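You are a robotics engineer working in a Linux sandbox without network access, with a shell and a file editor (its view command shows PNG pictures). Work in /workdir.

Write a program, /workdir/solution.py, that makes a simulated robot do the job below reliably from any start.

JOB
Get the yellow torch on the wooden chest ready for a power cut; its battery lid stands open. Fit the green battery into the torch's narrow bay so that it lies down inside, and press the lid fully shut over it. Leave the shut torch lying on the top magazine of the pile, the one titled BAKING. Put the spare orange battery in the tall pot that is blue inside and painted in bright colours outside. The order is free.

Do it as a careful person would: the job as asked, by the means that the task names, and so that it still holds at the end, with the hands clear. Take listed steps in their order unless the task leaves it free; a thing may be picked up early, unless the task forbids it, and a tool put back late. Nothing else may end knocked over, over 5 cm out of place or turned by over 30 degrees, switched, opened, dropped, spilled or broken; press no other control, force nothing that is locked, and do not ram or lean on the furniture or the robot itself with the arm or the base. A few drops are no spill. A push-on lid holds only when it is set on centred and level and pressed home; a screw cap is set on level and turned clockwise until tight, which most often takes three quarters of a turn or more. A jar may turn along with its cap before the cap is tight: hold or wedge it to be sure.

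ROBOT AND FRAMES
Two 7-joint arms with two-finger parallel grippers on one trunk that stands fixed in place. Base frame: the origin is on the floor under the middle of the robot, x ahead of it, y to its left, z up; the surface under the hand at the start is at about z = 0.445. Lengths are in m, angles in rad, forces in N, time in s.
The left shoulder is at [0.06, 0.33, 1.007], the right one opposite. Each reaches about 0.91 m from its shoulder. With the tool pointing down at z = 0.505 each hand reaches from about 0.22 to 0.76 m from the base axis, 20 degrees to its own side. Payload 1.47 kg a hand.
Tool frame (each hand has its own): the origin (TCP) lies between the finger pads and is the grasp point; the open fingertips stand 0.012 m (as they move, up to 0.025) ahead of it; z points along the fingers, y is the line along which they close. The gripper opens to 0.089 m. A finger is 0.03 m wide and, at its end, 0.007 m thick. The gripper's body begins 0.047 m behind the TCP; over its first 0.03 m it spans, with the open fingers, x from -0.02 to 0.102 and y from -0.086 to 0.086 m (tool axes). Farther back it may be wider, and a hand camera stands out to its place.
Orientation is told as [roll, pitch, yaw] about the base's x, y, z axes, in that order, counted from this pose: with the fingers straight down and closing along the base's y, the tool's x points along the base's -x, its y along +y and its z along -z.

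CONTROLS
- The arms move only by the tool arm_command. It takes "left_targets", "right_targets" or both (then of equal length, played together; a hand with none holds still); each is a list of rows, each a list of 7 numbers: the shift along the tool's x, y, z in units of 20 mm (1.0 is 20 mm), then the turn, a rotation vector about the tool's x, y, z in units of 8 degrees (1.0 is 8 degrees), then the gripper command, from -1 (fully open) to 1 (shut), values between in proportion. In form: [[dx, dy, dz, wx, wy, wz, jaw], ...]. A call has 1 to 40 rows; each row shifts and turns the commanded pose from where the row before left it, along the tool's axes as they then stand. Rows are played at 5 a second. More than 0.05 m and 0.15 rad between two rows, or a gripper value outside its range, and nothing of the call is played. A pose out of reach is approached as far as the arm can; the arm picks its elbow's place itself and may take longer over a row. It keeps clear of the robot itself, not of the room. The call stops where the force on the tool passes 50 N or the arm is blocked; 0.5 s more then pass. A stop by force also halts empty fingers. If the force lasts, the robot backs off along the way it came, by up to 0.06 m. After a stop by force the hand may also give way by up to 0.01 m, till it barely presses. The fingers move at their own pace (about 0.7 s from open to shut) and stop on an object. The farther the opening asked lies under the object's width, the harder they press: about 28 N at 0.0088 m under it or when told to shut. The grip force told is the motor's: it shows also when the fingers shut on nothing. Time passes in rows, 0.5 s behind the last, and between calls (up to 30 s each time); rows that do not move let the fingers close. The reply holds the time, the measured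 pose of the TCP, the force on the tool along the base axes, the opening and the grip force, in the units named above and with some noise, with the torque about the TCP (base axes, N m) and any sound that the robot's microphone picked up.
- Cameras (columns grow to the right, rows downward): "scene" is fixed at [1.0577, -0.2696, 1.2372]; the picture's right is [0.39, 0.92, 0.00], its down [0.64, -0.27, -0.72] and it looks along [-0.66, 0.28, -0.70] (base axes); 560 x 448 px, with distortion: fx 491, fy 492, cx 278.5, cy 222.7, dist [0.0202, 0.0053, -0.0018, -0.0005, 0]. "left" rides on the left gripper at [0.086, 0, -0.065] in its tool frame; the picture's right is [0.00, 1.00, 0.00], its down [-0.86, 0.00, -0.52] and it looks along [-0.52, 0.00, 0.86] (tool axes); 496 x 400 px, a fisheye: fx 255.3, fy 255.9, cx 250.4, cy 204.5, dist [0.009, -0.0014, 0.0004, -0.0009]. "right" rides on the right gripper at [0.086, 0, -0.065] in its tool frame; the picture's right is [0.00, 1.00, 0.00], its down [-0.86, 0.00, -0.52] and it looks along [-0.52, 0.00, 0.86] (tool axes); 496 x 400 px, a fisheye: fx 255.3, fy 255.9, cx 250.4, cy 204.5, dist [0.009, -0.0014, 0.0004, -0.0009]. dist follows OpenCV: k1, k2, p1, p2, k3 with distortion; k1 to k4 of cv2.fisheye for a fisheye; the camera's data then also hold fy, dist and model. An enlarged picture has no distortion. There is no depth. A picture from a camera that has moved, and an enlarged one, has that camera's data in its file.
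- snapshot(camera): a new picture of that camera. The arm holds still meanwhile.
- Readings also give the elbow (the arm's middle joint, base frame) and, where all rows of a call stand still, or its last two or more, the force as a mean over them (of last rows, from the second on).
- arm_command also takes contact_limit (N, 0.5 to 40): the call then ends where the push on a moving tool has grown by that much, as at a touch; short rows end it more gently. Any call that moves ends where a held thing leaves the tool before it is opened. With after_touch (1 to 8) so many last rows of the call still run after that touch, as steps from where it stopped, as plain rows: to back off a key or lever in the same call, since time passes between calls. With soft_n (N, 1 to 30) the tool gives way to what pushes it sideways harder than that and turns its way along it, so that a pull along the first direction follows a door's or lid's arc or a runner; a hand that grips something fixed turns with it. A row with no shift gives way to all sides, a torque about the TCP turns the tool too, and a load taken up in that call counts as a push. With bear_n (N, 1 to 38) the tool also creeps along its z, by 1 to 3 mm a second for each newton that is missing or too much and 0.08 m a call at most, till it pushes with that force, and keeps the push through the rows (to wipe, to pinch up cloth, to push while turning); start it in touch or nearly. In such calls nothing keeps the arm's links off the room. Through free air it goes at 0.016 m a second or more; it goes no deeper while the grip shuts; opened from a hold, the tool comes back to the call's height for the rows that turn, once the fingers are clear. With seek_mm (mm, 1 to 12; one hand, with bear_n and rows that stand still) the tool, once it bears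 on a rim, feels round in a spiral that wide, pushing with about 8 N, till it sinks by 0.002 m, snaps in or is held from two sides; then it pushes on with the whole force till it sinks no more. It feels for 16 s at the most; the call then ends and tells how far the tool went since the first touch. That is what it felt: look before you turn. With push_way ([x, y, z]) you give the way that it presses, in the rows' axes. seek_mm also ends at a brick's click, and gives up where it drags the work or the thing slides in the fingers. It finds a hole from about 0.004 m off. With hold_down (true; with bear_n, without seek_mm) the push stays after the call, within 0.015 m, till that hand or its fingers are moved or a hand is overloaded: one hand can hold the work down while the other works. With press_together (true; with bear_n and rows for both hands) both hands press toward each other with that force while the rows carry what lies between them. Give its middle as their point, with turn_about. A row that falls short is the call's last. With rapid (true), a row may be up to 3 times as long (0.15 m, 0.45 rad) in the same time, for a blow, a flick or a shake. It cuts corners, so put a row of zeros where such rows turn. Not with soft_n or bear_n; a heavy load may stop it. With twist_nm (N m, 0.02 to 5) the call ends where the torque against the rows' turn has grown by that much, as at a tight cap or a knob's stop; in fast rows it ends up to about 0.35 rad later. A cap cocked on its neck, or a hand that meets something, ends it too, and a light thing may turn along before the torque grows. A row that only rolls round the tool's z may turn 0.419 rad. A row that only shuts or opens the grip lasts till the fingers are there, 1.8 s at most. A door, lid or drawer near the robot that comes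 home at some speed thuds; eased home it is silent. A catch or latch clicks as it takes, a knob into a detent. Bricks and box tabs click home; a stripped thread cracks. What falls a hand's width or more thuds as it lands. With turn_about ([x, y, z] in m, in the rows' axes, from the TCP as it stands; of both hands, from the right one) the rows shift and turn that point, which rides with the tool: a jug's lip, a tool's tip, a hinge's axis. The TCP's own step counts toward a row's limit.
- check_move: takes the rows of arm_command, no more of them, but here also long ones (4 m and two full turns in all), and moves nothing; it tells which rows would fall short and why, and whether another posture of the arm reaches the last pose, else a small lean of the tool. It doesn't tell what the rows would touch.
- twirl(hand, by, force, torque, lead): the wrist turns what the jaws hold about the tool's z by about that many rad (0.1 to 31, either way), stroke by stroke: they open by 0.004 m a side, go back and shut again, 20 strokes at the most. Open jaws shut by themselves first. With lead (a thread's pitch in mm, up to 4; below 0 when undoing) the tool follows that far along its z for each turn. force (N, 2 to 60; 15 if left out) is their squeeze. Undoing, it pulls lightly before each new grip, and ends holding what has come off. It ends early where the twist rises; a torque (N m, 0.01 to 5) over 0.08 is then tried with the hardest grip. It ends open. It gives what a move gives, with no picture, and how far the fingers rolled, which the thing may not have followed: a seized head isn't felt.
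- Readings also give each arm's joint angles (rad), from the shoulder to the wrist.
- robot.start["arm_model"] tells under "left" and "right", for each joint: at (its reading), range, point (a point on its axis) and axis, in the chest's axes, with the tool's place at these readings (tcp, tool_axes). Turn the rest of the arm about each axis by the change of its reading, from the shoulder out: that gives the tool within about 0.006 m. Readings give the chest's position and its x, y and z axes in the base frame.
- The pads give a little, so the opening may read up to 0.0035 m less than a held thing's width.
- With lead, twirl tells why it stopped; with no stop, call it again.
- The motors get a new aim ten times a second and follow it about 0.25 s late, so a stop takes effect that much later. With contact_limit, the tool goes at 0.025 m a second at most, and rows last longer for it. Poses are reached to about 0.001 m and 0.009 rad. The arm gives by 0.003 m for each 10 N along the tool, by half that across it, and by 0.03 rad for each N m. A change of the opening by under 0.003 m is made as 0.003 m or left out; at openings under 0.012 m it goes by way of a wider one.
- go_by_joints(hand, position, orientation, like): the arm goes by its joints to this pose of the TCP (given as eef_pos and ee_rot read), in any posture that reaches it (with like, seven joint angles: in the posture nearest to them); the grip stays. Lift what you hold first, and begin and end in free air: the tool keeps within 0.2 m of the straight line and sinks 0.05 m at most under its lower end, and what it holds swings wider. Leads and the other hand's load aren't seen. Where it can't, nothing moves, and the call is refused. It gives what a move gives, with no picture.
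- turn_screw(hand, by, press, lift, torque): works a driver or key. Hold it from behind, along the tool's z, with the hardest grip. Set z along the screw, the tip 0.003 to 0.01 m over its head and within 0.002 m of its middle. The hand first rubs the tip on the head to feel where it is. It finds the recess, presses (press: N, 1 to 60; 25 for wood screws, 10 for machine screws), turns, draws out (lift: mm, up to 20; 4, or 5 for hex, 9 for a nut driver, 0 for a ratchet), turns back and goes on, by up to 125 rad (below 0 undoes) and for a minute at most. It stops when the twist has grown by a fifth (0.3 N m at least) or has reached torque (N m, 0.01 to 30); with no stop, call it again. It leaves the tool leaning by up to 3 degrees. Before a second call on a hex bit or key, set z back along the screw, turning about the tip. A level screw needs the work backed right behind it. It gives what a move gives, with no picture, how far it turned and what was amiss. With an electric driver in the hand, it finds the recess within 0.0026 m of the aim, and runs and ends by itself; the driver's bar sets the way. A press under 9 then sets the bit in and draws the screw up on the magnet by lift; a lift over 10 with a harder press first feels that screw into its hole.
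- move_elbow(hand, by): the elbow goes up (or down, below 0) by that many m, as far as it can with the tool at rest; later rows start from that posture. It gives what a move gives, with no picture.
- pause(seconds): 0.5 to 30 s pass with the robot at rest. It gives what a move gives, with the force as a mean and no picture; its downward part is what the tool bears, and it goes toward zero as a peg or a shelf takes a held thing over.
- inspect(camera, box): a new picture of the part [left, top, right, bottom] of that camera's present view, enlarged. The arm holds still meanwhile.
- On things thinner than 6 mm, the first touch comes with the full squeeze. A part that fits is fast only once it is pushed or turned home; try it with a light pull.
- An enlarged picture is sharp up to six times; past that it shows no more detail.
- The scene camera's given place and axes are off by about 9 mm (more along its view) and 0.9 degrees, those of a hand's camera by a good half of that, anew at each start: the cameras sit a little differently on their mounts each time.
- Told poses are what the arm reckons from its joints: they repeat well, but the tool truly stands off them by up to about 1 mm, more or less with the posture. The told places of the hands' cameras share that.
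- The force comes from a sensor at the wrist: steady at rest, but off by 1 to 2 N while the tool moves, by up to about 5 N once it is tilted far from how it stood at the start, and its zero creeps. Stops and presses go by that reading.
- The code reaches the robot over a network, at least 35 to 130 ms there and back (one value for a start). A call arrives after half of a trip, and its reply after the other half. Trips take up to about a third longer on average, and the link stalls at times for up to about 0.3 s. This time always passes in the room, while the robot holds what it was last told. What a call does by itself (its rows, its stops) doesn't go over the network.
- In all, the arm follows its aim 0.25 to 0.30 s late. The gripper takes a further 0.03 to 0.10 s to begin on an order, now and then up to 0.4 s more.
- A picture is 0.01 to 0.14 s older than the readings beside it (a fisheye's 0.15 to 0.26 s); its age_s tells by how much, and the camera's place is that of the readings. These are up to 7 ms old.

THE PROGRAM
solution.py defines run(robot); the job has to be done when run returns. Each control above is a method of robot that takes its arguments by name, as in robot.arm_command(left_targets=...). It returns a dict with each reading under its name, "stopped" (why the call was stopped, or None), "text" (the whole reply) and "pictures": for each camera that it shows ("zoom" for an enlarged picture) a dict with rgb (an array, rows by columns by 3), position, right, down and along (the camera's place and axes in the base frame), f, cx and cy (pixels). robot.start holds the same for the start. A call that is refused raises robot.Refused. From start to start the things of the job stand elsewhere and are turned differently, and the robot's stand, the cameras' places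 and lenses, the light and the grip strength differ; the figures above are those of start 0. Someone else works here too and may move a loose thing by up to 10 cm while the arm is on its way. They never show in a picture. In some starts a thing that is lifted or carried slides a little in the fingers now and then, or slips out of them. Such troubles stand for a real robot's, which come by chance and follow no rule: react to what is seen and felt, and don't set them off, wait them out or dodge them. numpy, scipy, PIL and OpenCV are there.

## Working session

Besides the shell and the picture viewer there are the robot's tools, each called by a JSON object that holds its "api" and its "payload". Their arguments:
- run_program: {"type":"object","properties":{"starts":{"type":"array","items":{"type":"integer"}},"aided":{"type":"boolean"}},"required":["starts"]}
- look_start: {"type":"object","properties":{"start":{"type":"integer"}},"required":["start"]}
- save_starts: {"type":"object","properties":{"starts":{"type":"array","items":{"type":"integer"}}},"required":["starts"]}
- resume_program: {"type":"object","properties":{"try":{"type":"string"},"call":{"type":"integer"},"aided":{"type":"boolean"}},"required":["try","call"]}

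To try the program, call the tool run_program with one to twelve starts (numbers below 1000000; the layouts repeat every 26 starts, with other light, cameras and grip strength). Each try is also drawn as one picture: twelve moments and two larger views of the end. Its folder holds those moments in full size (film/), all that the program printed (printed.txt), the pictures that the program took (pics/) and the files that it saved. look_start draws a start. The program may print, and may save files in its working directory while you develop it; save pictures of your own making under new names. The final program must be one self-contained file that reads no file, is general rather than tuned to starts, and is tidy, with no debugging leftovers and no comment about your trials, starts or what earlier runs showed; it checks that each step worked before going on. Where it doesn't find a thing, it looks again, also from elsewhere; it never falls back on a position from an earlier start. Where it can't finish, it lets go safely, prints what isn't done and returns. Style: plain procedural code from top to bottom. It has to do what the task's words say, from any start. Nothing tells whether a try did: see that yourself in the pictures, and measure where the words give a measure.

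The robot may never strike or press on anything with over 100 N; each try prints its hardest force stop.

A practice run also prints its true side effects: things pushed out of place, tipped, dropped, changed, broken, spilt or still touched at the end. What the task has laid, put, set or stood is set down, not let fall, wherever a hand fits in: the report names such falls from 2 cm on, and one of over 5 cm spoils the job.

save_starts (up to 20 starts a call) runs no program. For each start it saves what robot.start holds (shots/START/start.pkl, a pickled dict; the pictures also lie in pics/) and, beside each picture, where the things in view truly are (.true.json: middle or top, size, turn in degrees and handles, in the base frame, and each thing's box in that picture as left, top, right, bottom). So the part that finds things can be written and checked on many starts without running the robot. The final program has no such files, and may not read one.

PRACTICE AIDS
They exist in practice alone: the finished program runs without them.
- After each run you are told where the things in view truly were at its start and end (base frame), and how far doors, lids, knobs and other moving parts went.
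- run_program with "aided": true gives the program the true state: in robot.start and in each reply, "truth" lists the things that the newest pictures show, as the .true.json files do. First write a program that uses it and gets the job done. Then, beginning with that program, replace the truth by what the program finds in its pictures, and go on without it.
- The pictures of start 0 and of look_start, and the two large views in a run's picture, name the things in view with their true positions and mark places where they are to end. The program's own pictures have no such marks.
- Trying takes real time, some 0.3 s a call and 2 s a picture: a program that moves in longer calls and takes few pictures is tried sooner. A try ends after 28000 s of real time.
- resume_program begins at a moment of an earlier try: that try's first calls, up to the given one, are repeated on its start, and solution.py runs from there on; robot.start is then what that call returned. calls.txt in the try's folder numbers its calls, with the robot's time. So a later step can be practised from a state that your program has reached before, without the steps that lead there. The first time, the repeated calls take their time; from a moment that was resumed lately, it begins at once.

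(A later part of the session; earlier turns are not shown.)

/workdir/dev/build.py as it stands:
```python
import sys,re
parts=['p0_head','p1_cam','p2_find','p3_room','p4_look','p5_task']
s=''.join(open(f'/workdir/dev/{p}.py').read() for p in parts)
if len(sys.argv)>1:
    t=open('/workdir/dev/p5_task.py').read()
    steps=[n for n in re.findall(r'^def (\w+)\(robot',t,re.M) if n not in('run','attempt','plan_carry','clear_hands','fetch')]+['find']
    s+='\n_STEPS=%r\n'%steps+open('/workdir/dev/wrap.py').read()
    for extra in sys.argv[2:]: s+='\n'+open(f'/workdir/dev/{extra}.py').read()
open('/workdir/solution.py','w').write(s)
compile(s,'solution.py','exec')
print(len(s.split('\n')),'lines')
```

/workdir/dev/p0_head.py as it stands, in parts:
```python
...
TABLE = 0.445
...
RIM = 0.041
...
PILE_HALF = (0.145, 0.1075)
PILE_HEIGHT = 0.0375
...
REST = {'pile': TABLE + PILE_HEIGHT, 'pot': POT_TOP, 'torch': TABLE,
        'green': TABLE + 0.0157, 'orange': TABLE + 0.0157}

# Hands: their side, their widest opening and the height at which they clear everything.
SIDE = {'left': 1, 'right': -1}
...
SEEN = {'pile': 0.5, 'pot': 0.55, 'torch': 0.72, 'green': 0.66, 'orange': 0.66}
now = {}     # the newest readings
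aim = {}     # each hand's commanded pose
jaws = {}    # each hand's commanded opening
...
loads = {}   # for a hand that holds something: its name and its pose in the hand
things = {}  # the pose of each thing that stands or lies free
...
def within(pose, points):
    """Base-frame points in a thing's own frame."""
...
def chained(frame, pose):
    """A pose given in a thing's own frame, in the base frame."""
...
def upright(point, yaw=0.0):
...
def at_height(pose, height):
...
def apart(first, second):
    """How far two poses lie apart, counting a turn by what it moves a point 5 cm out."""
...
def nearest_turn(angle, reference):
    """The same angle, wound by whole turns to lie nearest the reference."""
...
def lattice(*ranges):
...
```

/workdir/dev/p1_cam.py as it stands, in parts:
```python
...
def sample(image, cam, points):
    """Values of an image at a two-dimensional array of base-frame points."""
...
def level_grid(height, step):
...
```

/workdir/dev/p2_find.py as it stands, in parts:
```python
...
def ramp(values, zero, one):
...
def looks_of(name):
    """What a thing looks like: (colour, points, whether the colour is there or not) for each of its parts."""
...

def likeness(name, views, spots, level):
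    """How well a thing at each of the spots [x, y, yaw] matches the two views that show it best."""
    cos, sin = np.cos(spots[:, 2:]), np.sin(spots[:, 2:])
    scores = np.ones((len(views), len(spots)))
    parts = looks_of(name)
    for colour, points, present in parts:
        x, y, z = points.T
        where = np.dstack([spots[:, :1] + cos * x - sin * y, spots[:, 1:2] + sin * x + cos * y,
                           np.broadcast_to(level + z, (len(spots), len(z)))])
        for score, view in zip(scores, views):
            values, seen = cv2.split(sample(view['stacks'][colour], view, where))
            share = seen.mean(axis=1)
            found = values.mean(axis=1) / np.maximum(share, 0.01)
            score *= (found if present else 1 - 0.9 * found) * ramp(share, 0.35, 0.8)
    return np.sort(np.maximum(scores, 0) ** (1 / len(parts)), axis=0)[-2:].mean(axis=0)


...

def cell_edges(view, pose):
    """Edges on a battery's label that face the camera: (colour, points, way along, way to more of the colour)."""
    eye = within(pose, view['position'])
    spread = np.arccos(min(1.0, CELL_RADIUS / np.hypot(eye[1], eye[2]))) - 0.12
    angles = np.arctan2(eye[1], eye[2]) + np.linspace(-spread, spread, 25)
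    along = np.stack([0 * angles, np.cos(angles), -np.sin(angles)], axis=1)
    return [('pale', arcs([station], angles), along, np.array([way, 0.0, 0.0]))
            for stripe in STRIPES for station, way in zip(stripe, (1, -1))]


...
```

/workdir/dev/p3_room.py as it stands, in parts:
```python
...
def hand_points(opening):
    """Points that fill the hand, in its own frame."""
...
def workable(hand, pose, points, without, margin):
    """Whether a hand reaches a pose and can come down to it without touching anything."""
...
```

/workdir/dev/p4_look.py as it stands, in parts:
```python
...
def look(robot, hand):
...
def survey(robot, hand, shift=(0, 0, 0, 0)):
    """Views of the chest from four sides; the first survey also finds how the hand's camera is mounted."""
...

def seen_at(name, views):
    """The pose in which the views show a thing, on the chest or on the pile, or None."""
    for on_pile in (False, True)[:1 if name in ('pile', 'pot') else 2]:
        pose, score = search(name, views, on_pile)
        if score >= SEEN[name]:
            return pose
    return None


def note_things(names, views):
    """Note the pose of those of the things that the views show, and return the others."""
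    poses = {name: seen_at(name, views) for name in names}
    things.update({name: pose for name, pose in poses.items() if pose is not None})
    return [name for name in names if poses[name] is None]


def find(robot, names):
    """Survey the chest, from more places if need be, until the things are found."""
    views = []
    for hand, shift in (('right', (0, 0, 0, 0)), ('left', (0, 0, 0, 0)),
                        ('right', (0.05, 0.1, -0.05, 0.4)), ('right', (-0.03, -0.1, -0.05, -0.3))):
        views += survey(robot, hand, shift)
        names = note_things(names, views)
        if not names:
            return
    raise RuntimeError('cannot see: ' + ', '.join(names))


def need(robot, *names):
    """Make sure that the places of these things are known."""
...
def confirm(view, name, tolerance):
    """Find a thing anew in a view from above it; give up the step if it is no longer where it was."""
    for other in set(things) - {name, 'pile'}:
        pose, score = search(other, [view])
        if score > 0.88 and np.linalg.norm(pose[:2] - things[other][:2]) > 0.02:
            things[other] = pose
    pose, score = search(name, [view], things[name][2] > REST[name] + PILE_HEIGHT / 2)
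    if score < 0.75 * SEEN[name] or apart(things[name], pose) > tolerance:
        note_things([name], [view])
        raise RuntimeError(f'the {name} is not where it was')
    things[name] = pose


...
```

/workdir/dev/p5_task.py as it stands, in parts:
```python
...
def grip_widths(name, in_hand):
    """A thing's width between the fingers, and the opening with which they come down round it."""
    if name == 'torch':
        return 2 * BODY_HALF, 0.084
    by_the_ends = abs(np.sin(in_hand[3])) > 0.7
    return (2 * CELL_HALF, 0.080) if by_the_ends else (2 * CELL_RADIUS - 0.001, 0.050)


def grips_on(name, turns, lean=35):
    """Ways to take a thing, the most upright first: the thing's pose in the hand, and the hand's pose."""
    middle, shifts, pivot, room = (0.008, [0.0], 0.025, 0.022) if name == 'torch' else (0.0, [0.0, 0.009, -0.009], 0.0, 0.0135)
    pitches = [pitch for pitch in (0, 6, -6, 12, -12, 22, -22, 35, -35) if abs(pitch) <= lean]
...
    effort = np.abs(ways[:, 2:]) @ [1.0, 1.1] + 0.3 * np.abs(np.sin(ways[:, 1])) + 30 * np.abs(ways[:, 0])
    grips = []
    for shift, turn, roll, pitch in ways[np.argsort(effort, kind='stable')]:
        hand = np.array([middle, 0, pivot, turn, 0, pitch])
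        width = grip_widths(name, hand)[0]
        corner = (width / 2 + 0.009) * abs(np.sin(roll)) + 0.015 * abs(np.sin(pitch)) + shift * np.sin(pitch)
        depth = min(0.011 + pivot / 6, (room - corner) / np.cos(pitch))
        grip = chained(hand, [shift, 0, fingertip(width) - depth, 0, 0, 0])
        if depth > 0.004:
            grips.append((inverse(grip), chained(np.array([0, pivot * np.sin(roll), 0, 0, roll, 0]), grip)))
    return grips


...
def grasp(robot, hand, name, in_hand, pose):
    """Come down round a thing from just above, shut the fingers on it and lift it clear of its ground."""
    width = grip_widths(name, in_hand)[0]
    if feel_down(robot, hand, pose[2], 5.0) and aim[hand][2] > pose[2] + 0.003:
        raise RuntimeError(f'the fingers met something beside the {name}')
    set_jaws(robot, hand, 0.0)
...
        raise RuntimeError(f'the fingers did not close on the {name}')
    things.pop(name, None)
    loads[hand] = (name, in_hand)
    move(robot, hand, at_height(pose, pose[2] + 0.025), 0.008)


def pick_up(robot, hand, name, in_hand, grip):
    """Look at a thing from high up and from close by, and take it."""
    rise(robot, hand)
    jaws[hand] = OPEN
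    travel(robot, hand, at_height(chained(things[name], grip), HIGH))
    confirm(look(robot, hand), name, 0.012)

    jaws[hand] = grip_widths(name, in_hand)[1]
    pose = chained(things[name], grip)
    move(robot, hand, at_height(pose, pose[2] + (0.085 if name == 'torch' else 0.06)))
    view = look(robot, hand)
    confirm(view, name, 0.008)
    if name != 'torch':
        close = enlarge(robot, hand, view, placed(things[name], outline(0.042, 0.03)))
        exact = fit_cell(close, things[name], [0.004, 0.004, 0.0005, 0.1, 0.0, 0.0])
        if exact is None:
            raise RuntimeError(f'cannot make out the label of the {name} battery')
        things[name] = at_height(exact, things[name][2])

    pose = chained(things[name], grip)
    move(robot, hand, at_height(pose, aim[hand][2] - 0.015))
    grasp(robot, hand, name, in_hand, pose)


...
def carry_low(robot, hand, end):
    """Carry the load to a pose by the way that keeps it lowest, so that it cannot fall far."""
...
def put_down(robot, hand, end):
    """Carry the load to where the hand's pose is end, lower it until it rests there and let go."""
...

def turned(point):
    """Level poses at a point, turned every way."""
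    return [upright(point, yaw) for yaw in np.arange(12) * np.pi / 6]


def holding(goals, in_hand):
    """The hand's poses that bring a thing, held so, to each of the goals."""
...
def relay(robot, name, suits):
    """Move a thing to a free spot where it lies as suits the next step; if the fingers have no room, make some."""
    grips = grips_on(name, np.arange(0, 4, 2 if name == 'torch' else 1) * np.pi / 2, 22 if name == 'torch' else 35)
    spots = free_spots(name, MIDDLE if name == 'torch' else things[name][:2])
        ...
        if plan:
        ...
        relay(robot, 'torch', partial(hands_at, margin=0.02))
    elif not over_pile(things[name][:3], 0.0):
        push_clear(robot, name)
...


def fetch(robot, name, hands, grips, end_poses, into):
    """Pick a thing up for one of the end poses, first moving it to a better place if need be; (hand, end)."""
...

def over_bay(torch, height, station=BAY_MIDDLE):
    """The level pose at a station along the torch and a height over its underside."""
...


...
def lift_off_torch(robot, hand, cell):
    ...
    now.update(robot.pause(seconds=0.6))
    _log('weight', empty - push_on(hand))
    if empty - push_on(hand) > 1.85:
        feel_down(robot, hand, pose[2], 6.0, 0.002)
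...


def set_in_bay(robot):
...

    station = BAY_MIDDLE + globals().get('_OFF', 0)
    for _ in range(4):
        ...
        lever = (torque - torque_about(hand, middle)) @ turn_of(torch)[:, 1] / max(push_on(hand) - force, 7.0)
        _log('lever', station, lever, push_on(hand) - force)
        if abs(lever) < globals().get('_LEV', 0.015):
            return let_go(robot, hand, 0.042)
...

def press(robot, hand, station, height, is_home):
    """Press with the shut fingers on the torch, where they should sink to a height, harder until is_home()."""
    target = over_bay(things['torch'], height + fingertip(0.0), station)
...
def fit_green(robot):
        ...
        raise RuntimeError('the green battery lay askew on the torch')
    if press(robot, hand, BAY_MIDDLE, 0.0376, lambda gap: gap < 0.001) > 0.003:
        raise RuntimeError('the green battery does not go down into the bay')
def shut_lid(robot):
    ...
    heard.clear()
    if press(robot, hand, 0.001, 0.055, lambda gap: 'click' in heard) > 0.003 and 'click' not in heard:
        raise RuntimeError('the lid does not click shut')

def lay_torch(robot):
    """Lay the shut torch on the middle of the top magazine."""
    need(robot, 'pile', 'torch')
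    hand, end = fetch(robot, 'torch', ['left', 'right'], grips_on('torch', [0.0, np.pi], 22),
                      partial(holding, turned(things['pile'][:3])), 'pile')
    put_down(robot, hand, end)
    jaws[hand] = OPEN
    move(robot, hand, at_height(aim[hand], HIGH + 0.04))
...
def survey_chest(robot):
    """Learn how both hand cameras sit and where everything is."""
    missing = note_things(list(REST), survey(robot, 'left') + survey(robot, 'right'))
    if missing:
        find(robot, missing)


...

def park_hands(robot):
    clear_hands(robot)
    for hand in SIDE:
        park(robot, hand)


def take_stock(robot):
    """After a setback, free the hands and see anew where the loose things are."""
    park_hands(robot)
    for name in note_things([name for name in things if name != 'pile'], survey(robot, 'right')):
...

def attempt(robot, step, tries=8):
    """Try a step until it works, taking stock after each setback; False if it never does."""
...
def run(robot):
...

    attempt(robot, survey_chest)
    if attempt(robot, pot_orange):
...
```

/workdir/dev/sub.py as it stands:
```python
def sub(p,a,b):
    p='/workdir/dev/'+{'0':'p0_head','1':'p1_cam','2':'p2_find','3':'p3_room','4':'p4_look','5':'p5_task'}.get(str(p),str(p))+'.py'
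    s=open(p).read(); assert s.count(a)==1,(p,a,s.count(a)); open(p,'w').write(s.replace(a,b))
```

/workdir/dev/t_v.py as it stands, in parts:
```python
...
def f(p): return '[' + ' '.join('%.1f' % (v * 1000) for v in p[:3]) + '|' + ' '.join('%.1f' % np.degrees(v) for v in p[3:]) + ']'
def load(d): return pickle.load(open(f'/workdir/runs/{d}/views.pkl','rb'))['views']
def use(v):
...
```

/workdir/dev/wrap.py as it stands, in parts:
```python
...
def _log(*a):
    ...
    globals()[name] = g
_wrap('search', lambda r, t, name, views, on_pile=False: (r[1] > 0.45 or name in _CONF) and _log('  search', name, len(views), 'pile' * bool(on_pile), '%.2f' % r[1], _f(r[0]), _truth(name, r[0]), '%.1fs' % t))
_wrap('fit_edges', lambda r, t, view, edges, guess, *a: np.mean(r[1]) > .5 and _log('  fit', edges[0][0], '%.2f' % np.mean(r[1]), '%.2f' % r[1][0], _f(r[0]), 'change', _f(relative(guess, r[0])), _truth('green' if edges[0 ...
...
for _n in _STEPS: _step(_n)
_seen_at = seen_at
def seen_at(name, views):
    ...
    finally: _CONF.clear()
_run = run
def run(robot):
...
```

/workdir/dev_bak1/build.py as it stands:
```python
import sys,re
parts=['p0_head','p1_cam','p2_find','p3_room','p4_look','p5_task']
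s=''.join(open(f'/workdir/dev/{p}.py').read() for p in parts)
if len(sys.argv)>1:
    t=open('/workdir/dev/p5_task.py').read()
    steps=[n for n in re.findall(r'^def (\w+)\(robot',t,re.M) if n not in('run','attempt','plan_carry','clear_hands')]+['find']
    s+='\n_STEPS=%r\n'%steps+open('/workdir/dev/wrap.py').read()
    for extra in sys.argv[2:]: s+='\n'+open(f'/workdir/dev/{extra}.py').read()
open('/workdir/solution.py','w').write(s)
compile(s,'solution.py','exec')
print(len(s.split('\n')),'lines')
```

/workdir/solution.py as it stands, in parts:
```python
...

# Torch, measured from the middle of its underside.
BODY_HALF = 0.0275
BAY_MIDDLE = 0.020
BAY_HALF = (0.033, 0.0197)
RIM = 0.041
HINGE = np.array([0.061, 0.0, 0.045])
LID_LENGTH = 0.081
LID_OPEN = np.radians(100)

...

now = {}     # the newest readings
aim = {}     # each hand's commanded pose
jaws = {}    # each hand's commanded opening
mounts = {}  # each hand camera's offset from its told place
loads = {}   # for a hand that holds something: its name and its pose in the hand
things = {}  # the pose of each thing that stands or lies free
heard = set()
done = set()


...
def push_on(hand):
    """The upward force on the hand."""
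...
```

View /workdir/runs/021_start36/film.png

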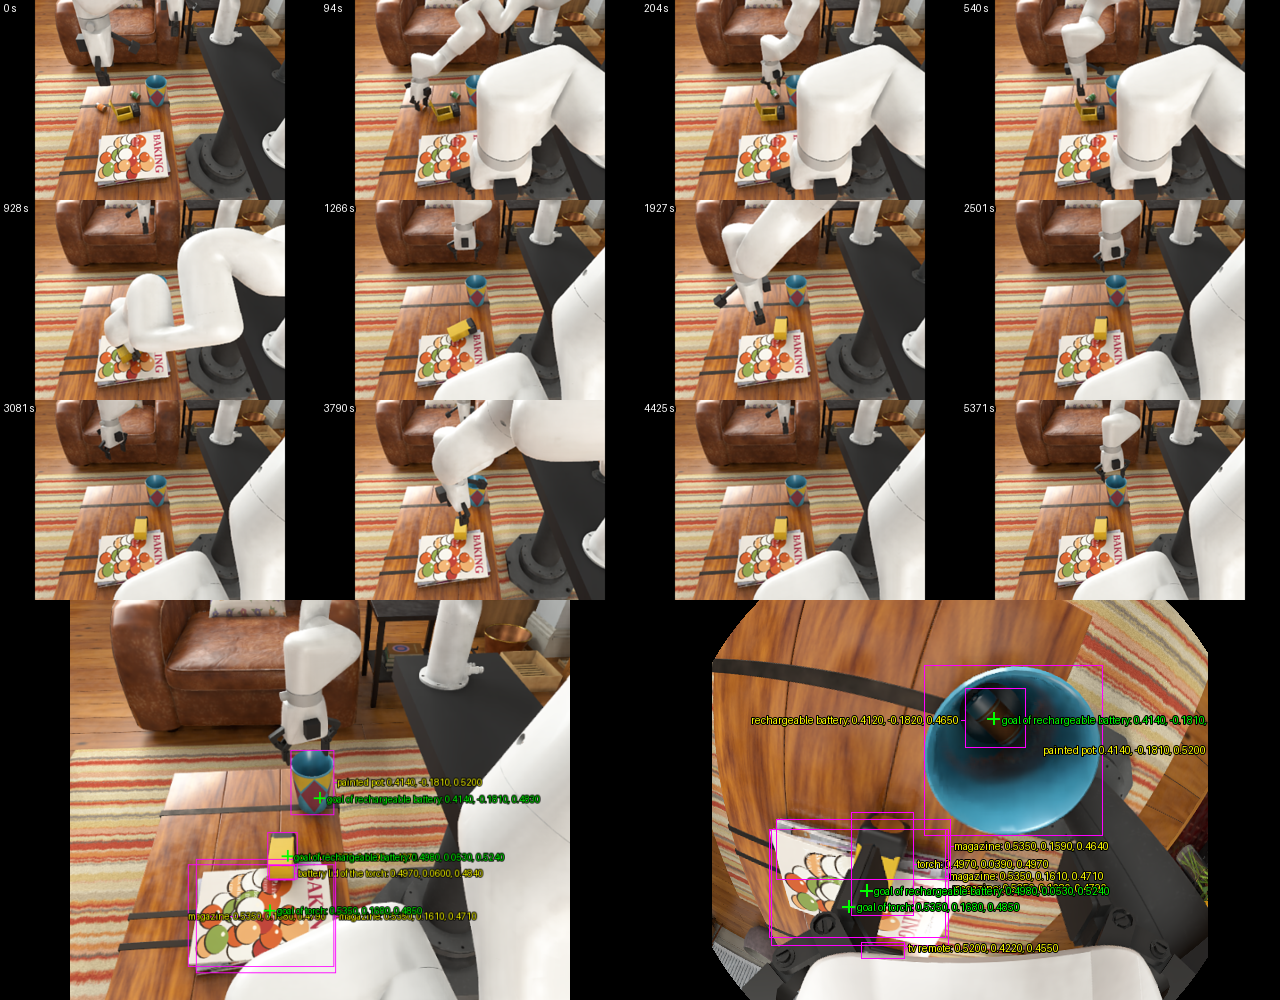

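```bash
cd /workdir && cp -r dev dev_bak2
python - <<'E'
import sys; sys.path.insert(0,'dev')
from sub import sub
s=open('dev/p2_find.py').read()
a=s.index('def likeness'); b=s.index('def cell_edges')
s=s[:a]+'''def likeness(name, views, poses):
    """How well a thing at each of the poses, none of them rolled, matches the two views that show it best."""
    (cos, _, cos_pitch), (sin, _, sin_pitch) = np.cos(poses.T[3:, :, None]), np.sin(poses.T[3:, :, None])
    scores = np.ones((len(views), len(poses)))
    parts = looks_of(name)
    for colour, points, present in parts:
        x, y, z = points.T
        x, z = cos_pitch * x + sin_pitch * z, cos_pitch * z - sin_pitch * x
        where = poses[:, None, :3] + np.dstack([cos * x - sin * y, sin * x + cos * y, z])
        for score, view in zip(scores, views):
            values, seen = cv2.split(sample(view['stacks'][colour], view, where))
            share = seen.mean(axis=1)
            found = values.mean(axis=1) / np.maximum(share, 0.01)
            score *= (found if present else 1 - 0.9 * found) * ramp(share, 0.35, 0.8)
    return np.sort(np.maximum(scores, 0) ** (1 / len(parts)), axis=0)[-2:].mean(axis=0)


def over_pile(points, margin=0.0):
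    if 'pile' not in things:
        return np.zeros(np.shape(points)[:-1], bool)
    return (np.abs(within(things['pile'], points))[..., :2] < np.add(PILE_HALF, margin)).all(axis=-1)


def resting(name, spots):
    """Poses of a thing at spots [x, y, yaw]: on the chest, on the pile or, the torch, sloping from the pile's edge."""
    poses = np.zeros((len(spots), 6))
    poses[:, [0, 1, 3]], poses[:, 2] = spots, REST[name]
    if name in LOOSE:
        on_top = over_pile(poses[:, :3], 0.004)
        poses[on_top, 2] += PILE_HEIGHT
    if name == 'torch':
        half = 0.056 * np.stack([np.cos(poses[:, 3]), np.sin(poses[:, 3]), poses[:, 4]], axis=1)
        slope = (1.0 * over_pile(poses[:, :3] - half) - over_pile(poses[:, :3] + half)) * ~on_top
        poses[:, 2] += 0.026 * np.abs(slope)
        poses[:, 5] = 0.43 * slope
    return poses


def seeds_for(name, views):
    """The places, beside the pile and on it, where a thing's colours are strongest, and the size of its patch."""
    colours, height, size = {'pot': (['blue'], 0.0, 0.08), 'pile': (['white'], 0.0, 0.2),
                             'torch': (['yellow', 'black'], RIM, 0.055),
                             'green': (['green'], 0.011, 0.024), 'orange': (['print'], 0.011, 0.03)}[name]
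    step = 0.004
    cells = int(size / step) | 1
    seeds = []
    for on_pile in (False, True) if name in LOOSE else (False,):
        grid = level_grid(REST[name] + height + PILE_HEIGHT * on_pile, step)
        strength = sum(np.prod([cv2.blur(sample(view['stacks'][colour], view, grid)[..., 0], (cells, cells))
                                for colour in colours], axis=0) for view in views)
        if name in LOOSE:
            strength[over_pile(grid, 0.015) != on_pile] = 0
        for _ in range(14 if name == 'orange' or on_pile else 6):
            i, j = np.unravel_index(strength.argmax(), strength.shape)
            if strength[i, j] > 0.03 ** len(colours):
                seeds.append(grid[i, j, :2])
            cv2.circle(strength, (int(j), int(i)), int(0.7 * cells), 0, -1)
    return seeds, size


def search(name, views):
    """The likeliest pose of a thing, and its score from 0 to 1."""
    seeds, size = seeds_for(name, views)
    yaws = {'pot': [0.0], 'pile': np.arange(12) * np.pi / 12}.get(name, np.arange(24) * np.pi / 12)
    best, best_score = np.zeros(6), 0.0
    for seed in seeds:
        step = np.array([size / 9, size / 9, 0 if name == 'pot' else np.pi / 12])
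        poses = resting(name, lattice(*(middle + step[0] * np.arange(-5, 6) for middle in seed), yaws))
        for _ in range(6):
            scores = likeness(name, views, poses)
            pose, score = poses[scores.argmax()], scores.max()
            if score < 0.6 * best_score:
                break
            step = step / 2
            poses = resting(name, pose[[0, 1, 3]] + step * lattice(*[np.arange(-2, 3)] * 3))
        if score > best_score:
            best, best_score = pose, score
    return best, best_score


'''+s[b:]
open('dev/p2_find.py','w').write(s)

s=open('dev/p4_look.py').read()
a=s.index('def seen_at'); b=s.index('def find(')
s=s[:a]+'''def note_things(names, views):
    """Note the pose of those of the things that the views show, and return the others."""
    missing = []
    for name in names:
        pose, score = search(name, views)
        if score < SEEN[name]:
            missing.append(name)
        else:
            things[name] = pose
    return missing


'''+s[b:]
open('dev/p4_look.py','w').write(s)
sub(4,'''    pose, score = search(name, [view], things[name][2] > REST[name] + PILE_HEIGHT / 2)
    if score < 0.75 * SEEN[name] or apart(things[name], pose) > tolerance:
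        note_things([name], [view])
        raise RuntimeError(f'the {name} is not where it was')
    things[name] = pose
''','''    pose, score = search(name, [view])
    in_place = score > 0.75 * SEEN[name] and apart(things[name], pose) < tolerance
    if in_place or score > SEEN[name]:
        things[name] = pose
    if not in_place:
        raise RuntimeError(f'the {name} is not where it was')
''')
sub(0,'''        'green': TABLE + 0.0157, 'orange': TABLE + 0.0157}
''','''        'green': TABLE + 0.0157, 'orange': TABLE + 0.0157}
LOOSE = ('torch', 'green', 'orange')
''')
sub(5,"over_pile(things[name][:3], 0.0)","over_pile(things[name][:3])")
# grips: shifts as (along, up)
sub(5,'''    middle, shifts, pivot, room = (0.008, [0.0], 0.025, 0.022) if name == 'torch' else (0.0, [0.0, 0.009, -0.009], 0.0, 0.0135)
    pitches = [pitch for pitch in (0, 6, -6, 12, -12, 22, -22, 35, -35) if abs(pitch) <= lean]
    ways = lattice(shifts, turns, np.radians([0, 5, -5, 10, -10, 14, -14, 20, -20]), np.radians(pitches))
    effort = np.abs(ways[:, 2:]) @ [1.0, 1.1] + 0.3 * np.abs(np.sin(ways[:, 1])) + 30 * np.abs(ways[:, 0])
    grips = []
    for shift, turn, roll, pitch in ways[np.argsort(effort, kind='stable')]:
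        hand = np.array([middle, 0, pivot, turn, 0, pitch])
''','''    if name == 'torch':
        middle, pivot, room, shifts, lifts = 0.008, 0.025, 0.022, [0.0], [0.0, 0.015]
    else:
        middle, pivot, room, shifts, lifts = 0.0, 0.0, 0.0135, [0.0, 0.009, -0.009], [0.0]
    pitches = [pitch for pitch in (0, 6, -6, 12, -12, 22, -22, 35, -35) if abs(pitch) <= lean]
    ways = lattice(turns, shifts, lifts, np.radians([0, 5, -5, 10, -10, 14, -14, 20, -20]), np.radians(pitches))
    effort = 0.3 * np.abs(np.sin(ways[:, 0])) + np.abs(ways[:, 1:]) @ [30.0, 15.0, 1.0, 1.1]
    grips = []
    for turn, shift, lift, roll, pitch in ways[np.argsort(effort, kind='stable')]:
        hand = np.array([middle, 0, pivot + lift, turn, 0, pitch])
''')
sub(5,'''        if depth > 0.004:
''','''        if depth > 0.004 + 0.6 * lift:
''')
sub(5,"if not -0.005 < now[hand + '_opening'] - width < 0.011:","if abs(now[hand + '_opening'] - width) > (0.011 if width > 0.05 else 0.006):")
sub(5,'''    confirm(look(robot, hand), name, 0.012)

    jaws[hand] = grip_widths(name, in_hand)[1]
    pose = chained(things[name], grip)
''','''    confirm(look(robot, hand), name, 0.03)

    jaws[hand] = grip_widths(name, in_hand)[1]
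    pose = chained(things[name], grip)
    if not workable(hand, pose, hand_points(jaws[hand]), [name], 0.002):
        raise RuntimeError(f'the {name} needs another grip where it lies')
''')
sub(5,"    confirm(view, name, 0.008)\n","    confirm(view, name, 0.01)\n")
sub(5,'''    """Lay the shut torch on the middle of the top magazine."""
    need(robot, 'pile', 'torch')
    hand, end = fetch(robot, 'torch', ['left', 'right'], grips_on('torch', [0.0, np.pi], 22),
                      partial(holding, turned(things['pile'][:3])), 'pile')
    put_down(robot, hand, end)
''','''    """Lay the shut torch on the middle of the top magazine; it crosses the edge end first, so that it cannot topple."""
    need(robot, 'pile', 'torch')
    pile = things['pile']
    edge = np.argmax(np.abs(within(pile, things['torch'][:3])[:2]) / PILE_HALF)
    hand, end = fetch(robot, 'torch', ['left', 'right'], grips_on('torch', [0.0, np.pi], 22),
                      partial(holding, turned(pile[:3], pile[3])[3 * edge::6]), 'pile')
    if not over_pile(aim[hand][:3]):
        line = np.linspace(aim[hand][:3], at_height(end, aim[hand][2])[:3], 20)
        carry_low(robot, hand, np.r_[line[over_pile(line, 0.07).argmax()], end[3:]])
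    put_down(robot, hand, end)
''')
sub(5,'''def turned(point):
    """Level poses at a point, turned every way."""
    return [upright(point, yaw) for yaw in np.arange(12) * np.pi / 6]''','''def turned(point, yaw=0.0):
    """Twelve level poses at a point, turned every way from a yaw on."""
    return [upright(point, yaw + turn) for turn in np.arange(12) * np.pi / 6]''')
sub(5,'''    park_hands(robot)
    for name in note_things([name for name in things if name != 'pile'], survey(robot, 'right')):
        if name in ('green', 'orange'):
            del things[name]
''','''    park_hands(robot)
    before = {name: pose for name, pose in things.items() if name != 'pile'}
    missing = note_things(before, survey(robot, 'right'))
    for name, pose in before.items():
        if name in missing and name in ('green', 'orange'):
            del things[name]
        elif apart(pose, things[name]) < 0.02:
            things[name] = pose
''')
sub('wrap',"lambda r, t, name, views, on_pile=False: (r[1] > 0.45 or name in _CONF) and _log('  search', name, len(views), 'pile' * bool(on_pile),","lambda r, t, name, views: (r[1] > 0.5 or len(views) > 1) and _log('  search', name, len(views),")
s=open('dev/wrap.py').read(); a=s.index('_seen_at = seen_at'); b=s.index('_run = run'); open('dev/wrap.py','w').write(s[:a]+s[b:])
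E
sed -n '/^def carry_low/,/^def let_go/p' dev/p5_task.py | head -22
cat > dev/t_r.py <<'E'
exec(open('/workdir/dev/t_v.py').read().split("if __name__")[0])
V=load('021_start36'); S=[v for v in V if v['pose'][0]>5]; last=None
for i in range(0,min(len(S),100),4):
    t=[t for t in S[i+2]['truth'] if t['name']=='torch']
    if not t or str(t[0]['centre'])+S[i]['hand']==last: continue
    last=str(t[0]['centre'])+S[i]['hand']; views=[use(v) for v in S[i:i+4]]; t0=time.time()
    p,s=search('torch',views); print(S[i]['call'],S[i]['hand'],t[0]['centre'],t[0]['yaw'],t[0]['tilt'],f(p),'%.2f %.1fs'%(s,time.time()-t0))
for d in ('017_start28','017_start31','017_start37','019_start36'):
    S=[v for v in load(d) if v['pose'][0]>5][:8]; views=[use(v) for v in S]; things.clear(); t0=time.time(); o=[]
    for n in REST: things[n],s=search(n,views); o.append('%s%s %.2f'%(n[:2],f(things[n][:4]),s))
    print(d,*o,'%.0fs'%(time.time()-t0))
E
python dev/t_r.py
```

```text
def carry_low(robot, hand, end):
    """Carry the load to a pose by the way that keeps it lowest, so that it cannot fall far."""
    name, in_hand = loads[hand]
    start, end = aim[hand], wound(hand, end)
    sagging = placed(in_hand - [0, 0, 0.006, 0, 0, 0], points_in(boxes_of(name)))
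    points = np.vstack([hand_points(grip_widths(name, in_hand)[0]), sagging])
    sideways = np.array([end[1] - start[1], start[0] - end[0], 0, 0, 0, 0])
    count = int(min(max(np.linalg.norm(sideways) / 0.016, abs(end[3] - start[3]) / 0.15), 32)) + 3
    ways = []
    for bend in (0.0, 0.25, -0.25, 0.5, -0.5):
        line = np.linspace(start, end, count) + np.outer(np.sin(np.linspace(0, np.pi, count)), bend * sideways)
        way = raised([at_height(pose, REST[name] + 0.025 - in_hand[2]) for pose in line], points)
        ways.append((np.mean(way, axis=0)[2] + 0.03 * abs(bend), way))
    for _, way in sorted(ways, key=lambda option: option[0]):
        way = [at_height(start, max(start[2], way[0][2])), *way[1:], end]
        if can_follow(robot, hand, way):
            return follow(robot, hand, way, 0.025)
    return travel(robot, hand, end)


def let_go(robot, hand, opening):
18.0 left [0.545, -0.077, 0.473] -90.0 0 [541.8 -79.4 445.0|-1.4 0.0 0.0] 0.85 0.2s
36.0 right [0.545, -0.077, 0.473] -90.0 0 [542.3 -77.3 445.0|-0.9 0.0 0.0] 0.83 0.2s
75.0 right [0.509, -0.01, 0.475] -164.0 90 [506.9 -6.9 445.0|20.6 0.0 0.0] 0.77 0.4s
115.0 right [0.564, -0.015, 0.475] -139.0 90 [559.1 -13.2 445.0|42.2 0.0 0.0] 0.77 0.4s
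172.0 right [0.533, 0.156, 0.513] -150.0 90 [541.0 133.2 482.5|23.9 0.0 0.0] 0.65 0.8s
206.0 right [0.534, 0.154, 0.513] -148.0 90 [535.6 145.8 482.5|24.8 0.0 0.0] 0.66 0.8s
245.0 right [0.506, -0.012, 0.479] 99.0 165 [504.1 -11.3 445.0|11.2 0.0 0.0] 0.68 0.4s
279.0 left [0.506, -0.012, 0.479] 99.0 165 [499.1 -15.0 445.0|8.9 0.0 0.0] 0.69 0.6s
302.0 right [0.506, -0.012, 0.479] 99.0 165 [502.9 -7.3 445.0|4.7 0.0 0.0] 0.70 0.6s
326.0 right [0.436, -0.047, 0.479] 107.0 165 [419.1 -55.3 445.0|20.2 0.0 0.0] 0.72 0.4s
412.0 right [0.489, 0.063, 0.513] 110.0 169 [478.5 62.3 482.5|19.7 0.0 -0.0] 0.71 0.6s
446.0 left [0.489, 0.063, 0.513] 110.0 169 [481.0 58.7 482.5|19.7 0.0 -0.0] 0.69 0.7s
505.0 right [0.497, 0.039, 0.497] 177.0 168 [497.8 43.6 471.0|87.7 0.0 -24.6] 0.75 0.4s
539.0 left [0.497, 0.039, 0.497] 177.0 168 [494.9 36.0 471.0|87.7 0.0 -24.6] 0.73 0.6s
557.0 right [0.497, 0.039, 0.497] 177.0 168 [495.2 37.0 471.0|83.0 0.0 -24.6] 0.53 0.2s
627.0 left [0.497, 0.039, 0.497] 177.0 168 [495.5 35.9 471.0|87.2 0.0 -24.6] 0.72 0.6s
645.0 right [0.497, 0.039, 0.497] 177.0 168 [495.8 37.5 471.0|82.5 0.0 -24.6] 0.58 0.2s
017_start28 pi[437.1 195.1 482.5|2.3] 0.64 po[348.1 -289.8 595.0|0.0] 0.99 to[311.6 -57.9 445.0|221.2] 0.82 gr[614.3 -261.7 460.7|228.7] 0.89 or[521.8 -160.2 460.7|-8.4] 0.82 3s
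017_start31 pi[546.8 194.0 482.5|2.8] 0.64 po[313.2 -183.4 595.0|0.0] 0.91 to[516.8 -89.9 445.0|13.6] 0.92 gr[671.6 -308.1 460.7|31.4] 0.82 or[516.1 -243.7 460.7|203.9] 0.77 3s
017_start37 pi[371.0 192.9 482.5|2.3] 0.64 po[294.8 -128.9 595.0|0.0] 0.68 to[455.7 -182.6 445.0|72.2] 0.89 gr[651.8 -135.8 460.7|240.0] 0.88 or[637.7 -278.3 460.7|191.2] 0.79 3s
019_start36 pi[533.8 162.3 482.5|2.8] 0.61 po[413.5 -181.0 595.0|0.0] 0.94 to[565.6 -90.7 445.0|14.1] 0.86 gr[533.3 -226.6 460.7|320.6] 0.96 or[713.4 -147.4 460.7|321.1] 0.94 3s
```

```bash
cd /workdir && python - <<'E'
import sys; sys.path.insert(0,'dev')
from sub import sub
sub(0,"'torch': 0.72","'torch': 0.66")
sub(3,'''def wound(hand, pose):
    """The pose with its yaw wound to where the wrist has most room to turn."""
    middle = np.arctan2(pose[1] - 0.33 * SIDE[hand], pose[0] - 0.06) + SIDE[hand] * (np.pi - 0.3)
    return np.r_[pose[:3], nearest_turn(pose[3], middle), pose[4:]]
''','''def easy_yaw(hand, pose):
    """The yaw at which the wrist, at that place, has most room to turn either way."""
    return np.arctan2(pose[1] - 0.33 * SIDE[hand], pose[0] - 0.06) + SIDE[hand] * (np.pi - 0.3)


def wound(hand, pose):
    """The pose with its yaw wound to within the wrist's range."""
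    return np.r_[pose[:3], nearest_turn(pose[3], easy_yaw(hand, pose)), pose[4:]]
''')
sub(5,'''            ends = sorted((wound(hand, end) for end in end_poses(in_hand)), key=lambda end: abs(end[3] - start[3]))
''','''            ends = [wound(hand, end) for end in end_poses(in_hand)]
            ends.sort(key=lambda end: (abs(end[3] - easy_yaw(hand, end)) > 2.4, abs(end[3] - start[3])))
''')
sub(5,"    start, end = aim[hand], wound(hand, end)\n","    start = aim[hand]\n")
sub(5,"*way[1:], end]","*way[1:], at_height(end, max(end[2], way[-1][2]))]")
sub(5,'"""Carry the load to a pose by the way','"""Carry the load to a pose, or as near over it as is free, by the way')
sub(5,"by the way that keeps it lowest, so that it cannot fall far.","by the lowest way, so that it cannot fall far.")
sub(5,"go(robot, hand, *holding([over_bay(torch, height)], loads[hand][1]))","go(robot, hand, wound(hand, *holding([over_bay(torch, height)], loads[hand][1])))")
sub(5,"over_pile(line, 0.07)","over_pile(line, 0.10)")
E
sed -i 's/^_CASES=.*/_CASES=[(0.005,90),(0.02,-90),(0.04,90),(0.05,-90)]/; s/print(.ok.,attempt(robot,lay_torch,4))/if not attempt(robot,lay_torch,4): break/' dev/x_drop.py; python dev/build.py dev x_drop
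```

```text
1449 lines
```

{"api": "resume_program", "payload": {"try": "019_start36", "call": 378, "aided": true}}

```text
start 36: the program ran to its end; ended at 1236 s after 411 calls; force stops 0; side effects: none; picture: runs/022_start36/film.png
truly, at the start (base frame, m): rechargeable battery middle [0.535, -0.227, 0.461], turned -129.0 degrees; battery bay of the torch top [0.589, -0.084, 0.45], turned -74.0 degrees; battery lid of the torch middle [0.636, -0.07, 0.532], turned to 100.0 degrees (shut 0.0, open 100.0); torch middle [0.569, -0.089, 0.473], turned -74.0 degrees; magazine middle [0.535, 0.166, 0.479], turned 91.0 degrees; rechargeable battery middle [0.719, -0.144, 0.461], turned -125.0 degrees; painted pot middle [0.414, -0.181, 0.52], turned 92.0 degrees; magazine middle [0.535, 0.161, 0.471], turned 98.0 degrees; torch switch middle [0.532, -0.1, 0.51], turned to -0.0 degrees (shut 0.0, open 50.0); magazine middle [0.535, 0.159, 0.464], turned 90.0 degrees; magazine middle [0.535, 0.166, 0.456], turned 96.0 degrees; magazine middle [0.535, 0.162, 0.449], turned 94.0 degrees
truly, at the end (base frame, m): battery bay of the torch top [0.534, 0.158, 0.487], turned -177.0 degrees; battery lid of the torch middle [0.534, 0.16, 0.528], turned to -0.0 degrees (shut 0.0, open 100.0); torch middle [0.533, 0.178, 0.51], turned -177.0 degrees; magazine middle [0.535, 0.167, 0.479], turned 90.0 degrees; painted pot middle [0.414, -0.181, 0.52], turned 92.0 degrees; torch switch middle [0.531, 0.217, 0.548], turned to -0.0 degrees (shut 0.0, open 50.0); magazine middle [0.535, 0.161, 0.471], turned 98.0 degrees; magazine middle [0.535, 0.159, 0.464], turned 90.0 degrees; magazine middle [0.535, 0.166, 0.456], turned 96.0 degrees;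 magazine middle [0.535, 0.162, 0.449], turned 94.0 degrees; chest lid middle [0.59, 0.19, 0.428], turned to -0.0 degrees (shut 0.0, open 98.0); tv remote mute key middle [0.502, 0.422, 0.466], slid to -0.0 (shut 0.0, open 0.002); tv remote channel up key middle [0.468, 0.422, 0.466], slid to -0.0 (shut 0.0, open 0.002); tv remote middle [0.52, 0.422, 0.455], turned 90.0 degrees; tv remote power key middle [0.432, 0.422, 0.466], slid to -0.0 (shut 0.0, open 0.002)
truly, parts that move: battery lid of the torch turns from 0 (shut) to 100 (open) degrees: 100 at the start, -0 to 100 on the way, -0 at the end; torch switch turns from 0 (shut) to 50 (open) degrees: -0 at the start, -0 to 0.1 on the way, -0 at the end; tv remote power key slides from 0 (shut) to 2 (open) mm: -0 at the start, -0 to -0 on the way, -0 at the end; tv remote channel up key slides from 0 (shut) to 2 (open) mm: -0 at the start, -0 to -0 on the way, -0 at the end; chest lid turns from 0 (shut) to 98 (open) degrees: -0 at the start, -0 to -0 on the way, -0 at the end; tv remote mute key slides from 0 (shut) to 2 (open) mm: -0 at the start, -0 to -0 on the way, -0 at the end; disc player remote play key slides from 0 (shut) to 2 (open) mm: -0 at the start, -0 to -0 on the way, -0 at the end; disc player remote stop key slides from 0 (shut) to 2 (open) mm: -0 at the start, -0 to -0 on the way, -0 at the end
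case 0
case 1
case 2
lay_torch: the torch slipped out of the fingers
case 3
```

```bash
cd /workdir && grep -A400 '#### case 0' runs/022_start36/log.txt | grep '####\|search torch 4\|!! lay\|!! drop\|push_clear\|plan torch\|STOP\|stopped\|thud' | sed -E 's/ +/ /g; s/ q\([^)]*\)//; s/stopped in row.*/STOP/' | cut -c1-130 | head -40; grep -B7 -A14 '!! lay_torch the torch slipped' runs/022_start36/log.txt | sed -E 's/ +/ /g; s/ q\([^)]*\)//; s/r\[[^ ]* [^ ]* [^ ]*//g' | grep -v '==\|!!' | cut -c1-130 | head -12
```

```text
 716.9 #### case 0 0.005 90
 768.3 search torch 4 0.86 [493.0 24.2 471.0 | 92.3 0.0 -24.6] err(12.2 0.8 5.0 | 1.3) tilt 22 0.5s
 773.0 plan torch ('left', '[8.0 0.0 31.6 | -0.0 0.0 0.0]', 'end', '[534.7 172.3 514.1 | 91.4 0.0 0.0]') 0.0s
 798.1 #110 l n27 [535.2 171.5 521.4 | 91.2 0.0 0.1] F [-0.2, 0.9, -0.8] w 0.0552 STOP
 805.6 plan torch ('left', '[8.0 0.0 31.6 | -0.0 0.0 0.0]', 'end', '[495.2 24.1 534.1 | 270.0 0.0 0.0]') 0.0s
 831.9 #### case 1 0.02 -90
 885.2 search torch 4 0.85 [493.4 22.8 471.0 | 270.5 0.0 24.6] err(-8.8 -0.4 5.0 | -0.5) tilt 22 0.7s
 890.0 plan torch ('left', '[8.0 0.0 31.6 | -0.0 0.0 0.0]', 'end', '[535.4 151.6 514.1 | 271.4 0.0 0.0]') 0.0s
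 916.1 #190 l n27 [535.7 151.0 516.0 | 271.4 0.1 -0.0] F [-0.4, 0.4, -1.7] w 0.0552 STOP
 923.5 plan torch ('left', '[8.0 0.0 31.6 | -0.0 0.0 0.0]', 'end', '[496.2 26.4 534.1 | 90.0 0.0 0.0]') 0.0s
 950.1 #### case 2 0.04 90
1001.5 search torch 4 0.85 [495.0 12.8 471.0 | 90.9 0.0 -24.6] err(11.8 0.0 7.0 | 0.9) tilt 19 0.4s
1006.1 plan torch ('left', '[8.0 0.0 31.6 | -0.0 0.0 0.0]', 'end', '[536.2 173.9 514.1 | 90.0 0.0 0.0]') 0.0s
1024.4 #267 l n8 [491.3 4.7 582.0 | 90.4 0.0 -16.2] F [0.0, 0.8, 0.5] w 0.0 STOP
1026.0 !! lay_torch the torch slipped out of the fingers
1076.3 search torch 4 0.86 [490.5 9.5 471.0 | 87.2 0.0 -24.6] err(9.4 1.6 7.0 | -1.8) tilt 19 0.4s
1080.9 plan torch ('left', '[8.0 0.0 31.6 | 180.0 0.0 0.0]', 'end', '[536.2 173.9 514.1 | 270.0 0.0 0.0]') 0.0s
1105.9 #324 l n27 [535.9 173.9 525.5 | 270.2 -0.3 0.0] F [-0.4, 0.4, -1.9] w 0.0552 STOP
1113.5 plan torch ('left', '[8.0 0.0 31.6 | -0.0 0.0 0.0]', 'end', '[494.5 -1.3 534.1 | 270.0 0.0 0.0]') 0.0s
1144.3 #### case 3 0.05 -90
1197.3 search torch 4 0.84 [494.0 -3.5 445.0 | 264.4 0.0 0.0] err(-4.7 2.8 -18.0 | -2.6) tilt 18 0.4s
1201.8 plan torch ('left', '[8.0 0.0 31.6 | -0.0 0.0 0.0]', 'end', '[534.7 156.2 514.1 | 271.4 0.0 0.0]') 0.0s
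1228.3 #404 l n27 [534.2 155.6 513.8 | 271.5 -0.1 -0.1] F [-0.3, 0.6, -2.0] w 0.0552 STOP
1019.5 #263 l n18 [491.1 4.2 504.0 | 90.5 -0.1 -24.7] F [0.2, 1.0, 0.4] w 0.0837 
1021.3 #264 l n1 [491.2 4.1 504.2 | 90.6 -0.2 -24.7] F [0.0, 1.2, 0.8] w 0.0552 
1022.7 #265 l n4 [491.3 3.9 529.7 | 90.6 0.2 -24.6] F [-0.3, 0.6, -2.4] w 0.0552 
1024.4 #267 l n8 [491.3 4.7 582.0 | 90.4 0.0 -16.2] F [0.0, 0.8, 0.5] w 0.0 stopped in row 5 (left hand): the held thing left the 
1027.2 #269 l n1 [491.3 4.7 582.0 | 90.4 0.0 -16.2] F [0.0, 0.8, 0.5] w 0.0505 
1028.8 #270 l n5 [491.3 4.3 622.6 | 90.4 0.0 -16.2] F [-0.5, 0.9, 0.5] w 0.0505 
1029.6 #271 l n1 [490.4 5.3 659.8 | 90.3 0.0 -16.2] F [0.2, 1.3, 0.5] w 0.0505 
1030.8 #272 l n2 [491.3 4.6 720.3 | 90.3 0.0 -16.2] F [0.0, 1.1, 0.8] w 0.0505 
1032.8 #273 joints l [459.5 530.2 719.9 | 177.4 0.2 0.0] None
1038.1 #275 r n23 [491.0 -169.1 760.3 | -25.9 -0.1 -0.1] F [0.6, -0.7, 1.1] w 0.0887 
1039.3 #277 truth  lid -0.0 t[0.492, 0.0, 0.492]/-1.0/19  p[0.414, -0.181, 0.52]/92.0/0
1042.9 #279 r n14 [501.2 -0.3 721.1 | -108.9 0.0 -0.2] F [0.8, -0.6, 1.3] w 0.0887 
```

```bash
cd /workdir && python - <<'E'
import sys; sys.path.insert(0,'dev')
from sub import sub
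sub(5,"    _log('weight', empty - push_on(hand))\n","")
sub(5,"        _log('lever', station, lever, push_on(hand) - force)\n","")
sub(5,"BAY_MIDDLE + globals().get('_OFF', 0)","BAY_MIDDLE")
sub(5,"globals().get('_LEV', 0.015)","0.015")
sub(5,"    if press(robot, hand, BAY_MIDDLE, 0.0376, lambda gap: gap < 0.001) > 0.003:","    if abs(press(robot, hand, BAY_MIDDLE, SEATED_TOP, lambda gap: gap < 0.001)) > 0.003:")
sub(5,"    if press(robot, hand, 0.001, 0.055, lambda gap: 'click' in heard) > 0.003 and 'click' not in heard:\n",
"    gap = press(robot, hand, 0.001, TAB_TOP, lambda gap: 'click' in heard)\n    if 'click' not in heard and abs(gap) > 0.003:\n")
sub(5,'''    """Press with the shut fingers on the torch, where they should sink to a height, harder until is_home()."""''',
'''    """Press with the shut fingers on the torch, harder until is_home(gap); the gap left over the height expected."""''')
sub(0,'''# Torch, measured from the middle of its underside.''','''# Torch, measured from the middle of its underside; the tops are those of the fitted battery and the shut lid's tab.''')
sub(0,"RIM = 0.041\n","RIM = 0.041\nSEATED_TOP = 0.0376\nTAB_TOP = 0.055\n")
sub(0,"LID_LENGTH = 0.081\n","")
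sub(0,'''now = {}     # the newest readings
aim = {}     # each hand's commanded pose
jaws = {}    # each hand's commanded opening
mounts = {}  # each hand camera's offset from its told place
loads = {}   # for a hand that holds something: its name and its pose in the hand
things = {}  # the pose of each thing that stands or lies free
heard = set()
done = set()
''','''PARTS = {'orange': 'the orange battery in the pot', 'green': 'the green battery in the bay',
         'lid': 'the lid shut', 'torch': 'the torch on the top magazine'}

now = {}       # the newest readings
aim = {}       # each hand's commanded pose
jaws = {}      # each hand's commanded opening
mounts = {}    # each hand camera's offset from its told place
loads = {}     # for a hand that holds something: its name and its pose in the hand
things = {}    # the pose of each thing that stands or lies free
heard = set()  # the sounds picked up since it was last cleared
done = set()   # the parts of the job that are done
''')
s=open('dev/p5_task.py').read()
a=s.index('    attempt(robot, survey_chest)')
s=s[:a]+'''    attempt(robot, survey_chest, 3)
    if len(mounts) == len(SIDE):
        if attempt(robot, pot_orange):
            done.add('orange')
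        for part, step in (('green', fit_green), ('lid', shut_lid), ('torch', lay_torch)):
            if not attempt(robot, step):
                break
            done.add(part)
    attempt(robot, park_hands, 3)

    left_over = [text for part, text in PARTS.items() if part not in done]
    print('Not done: ' + '; '.join(left_over) if left_over else 'The job is done.')
'''
s=s.replace("def attempt(robot, step, tries=8):","def attempt(robot, step, tries=12):")
s=s.replace('''    missing = note_things(list(REST), survey(robot, 'left') + survey(robot, 'right'))
    if missing:
        find(robot, missing)
''','''    note_things(REST, survey(robot, 'left') + survey(robot, 'right'))
    need(robot, *REST)
''')
open('dev/p5_task.py','w').write(s)
E
python dev/build.py; awk 'length>120{print FILENAME":"FNR": "$0}' dev/p[0-5]*.py; python - <<'E'
import ast,builtins,re
src=open('/workdir/solution.py').read(); t=ast.parse(src)
top=set()
for n in t.body:
    if isinstance(n,ast.FunctionDef): top.add(n.name)
    elif isinstance(n,ast.Assign): top|={x.id for x in ast.walk(n) if isinstance(x,ast.Name) and isinstance(x.ctx,ast.Store)}
    elif isinstance(n,(ast.Import,ast.ImportFrom)): top|={a.asname or a.name for a in n.names}
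print('unused',[k for k in top if len(re.findall(r'\b'+k+r'\b',src))<2])
for n in t.body:
    if isinstance(n,ast.FunctionDef):
        st={x.id for x in ast.walk(n) if isinstance(x,ast.Name) and isinstance(x.ctx,ast.Store)}|{a.arg for a in ast.walk(n) if isinstance(a,ast.arg)}|{x.name for x in ast.walk(n) if isinstance(x,(ast.FunctionDef,ast.ExceptHandler))}
        ld={x.id for x in ast.walk(n) if isinstance(x,ast.Name) and isinstance(x.ctx,ast.Load)}
        u=ld-st-top-set(dir(builtins)); w=st-ld-{n.name,'_',None}; sh=(st-{n.name})&top
        if u or w or sh: print(n.name,'undefined',u,'unused',w,'shadows',sh)
E
```

```text
1354 lines
dev/p5_task.py:35:     """A hand and a grip that take a thing to one of the end poses for that grip: (hand, pose in the hand, grip, end)."""
dev/p5_task.py:224:         relay(robot, name, lambda goal: any(workable(hand, chained(goal, grip), points, [name], 0.02) for hand in takers))
dev/p5_task.py:274:     edges = [on_lid(LID_OPEN, 0.056, 0.025)] + [on_lid(angle, 0.056, 0.008) for angle in np.radians(range(100, 15, -12))]
dev/p5_task.py:282:     return [hand for hand in ('right', 'left') if all(workable(hand, pose, points, ['torch', 'green'], margin) for pose in poses)]
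unused ['run']
find_mount undefined set() unused set() shadows {'apart'}
likeness undefined set() unused {'score'} shadows set()
fit_edges undefined set() unused set() shadows {'rise'}
pot_orange undefined set() unused {'in_hand'} shadows set()
set_in_bay undefined set() unused {'end'} shadows set()
shut_lid undefined set() unused {'view'} shadows set()
```

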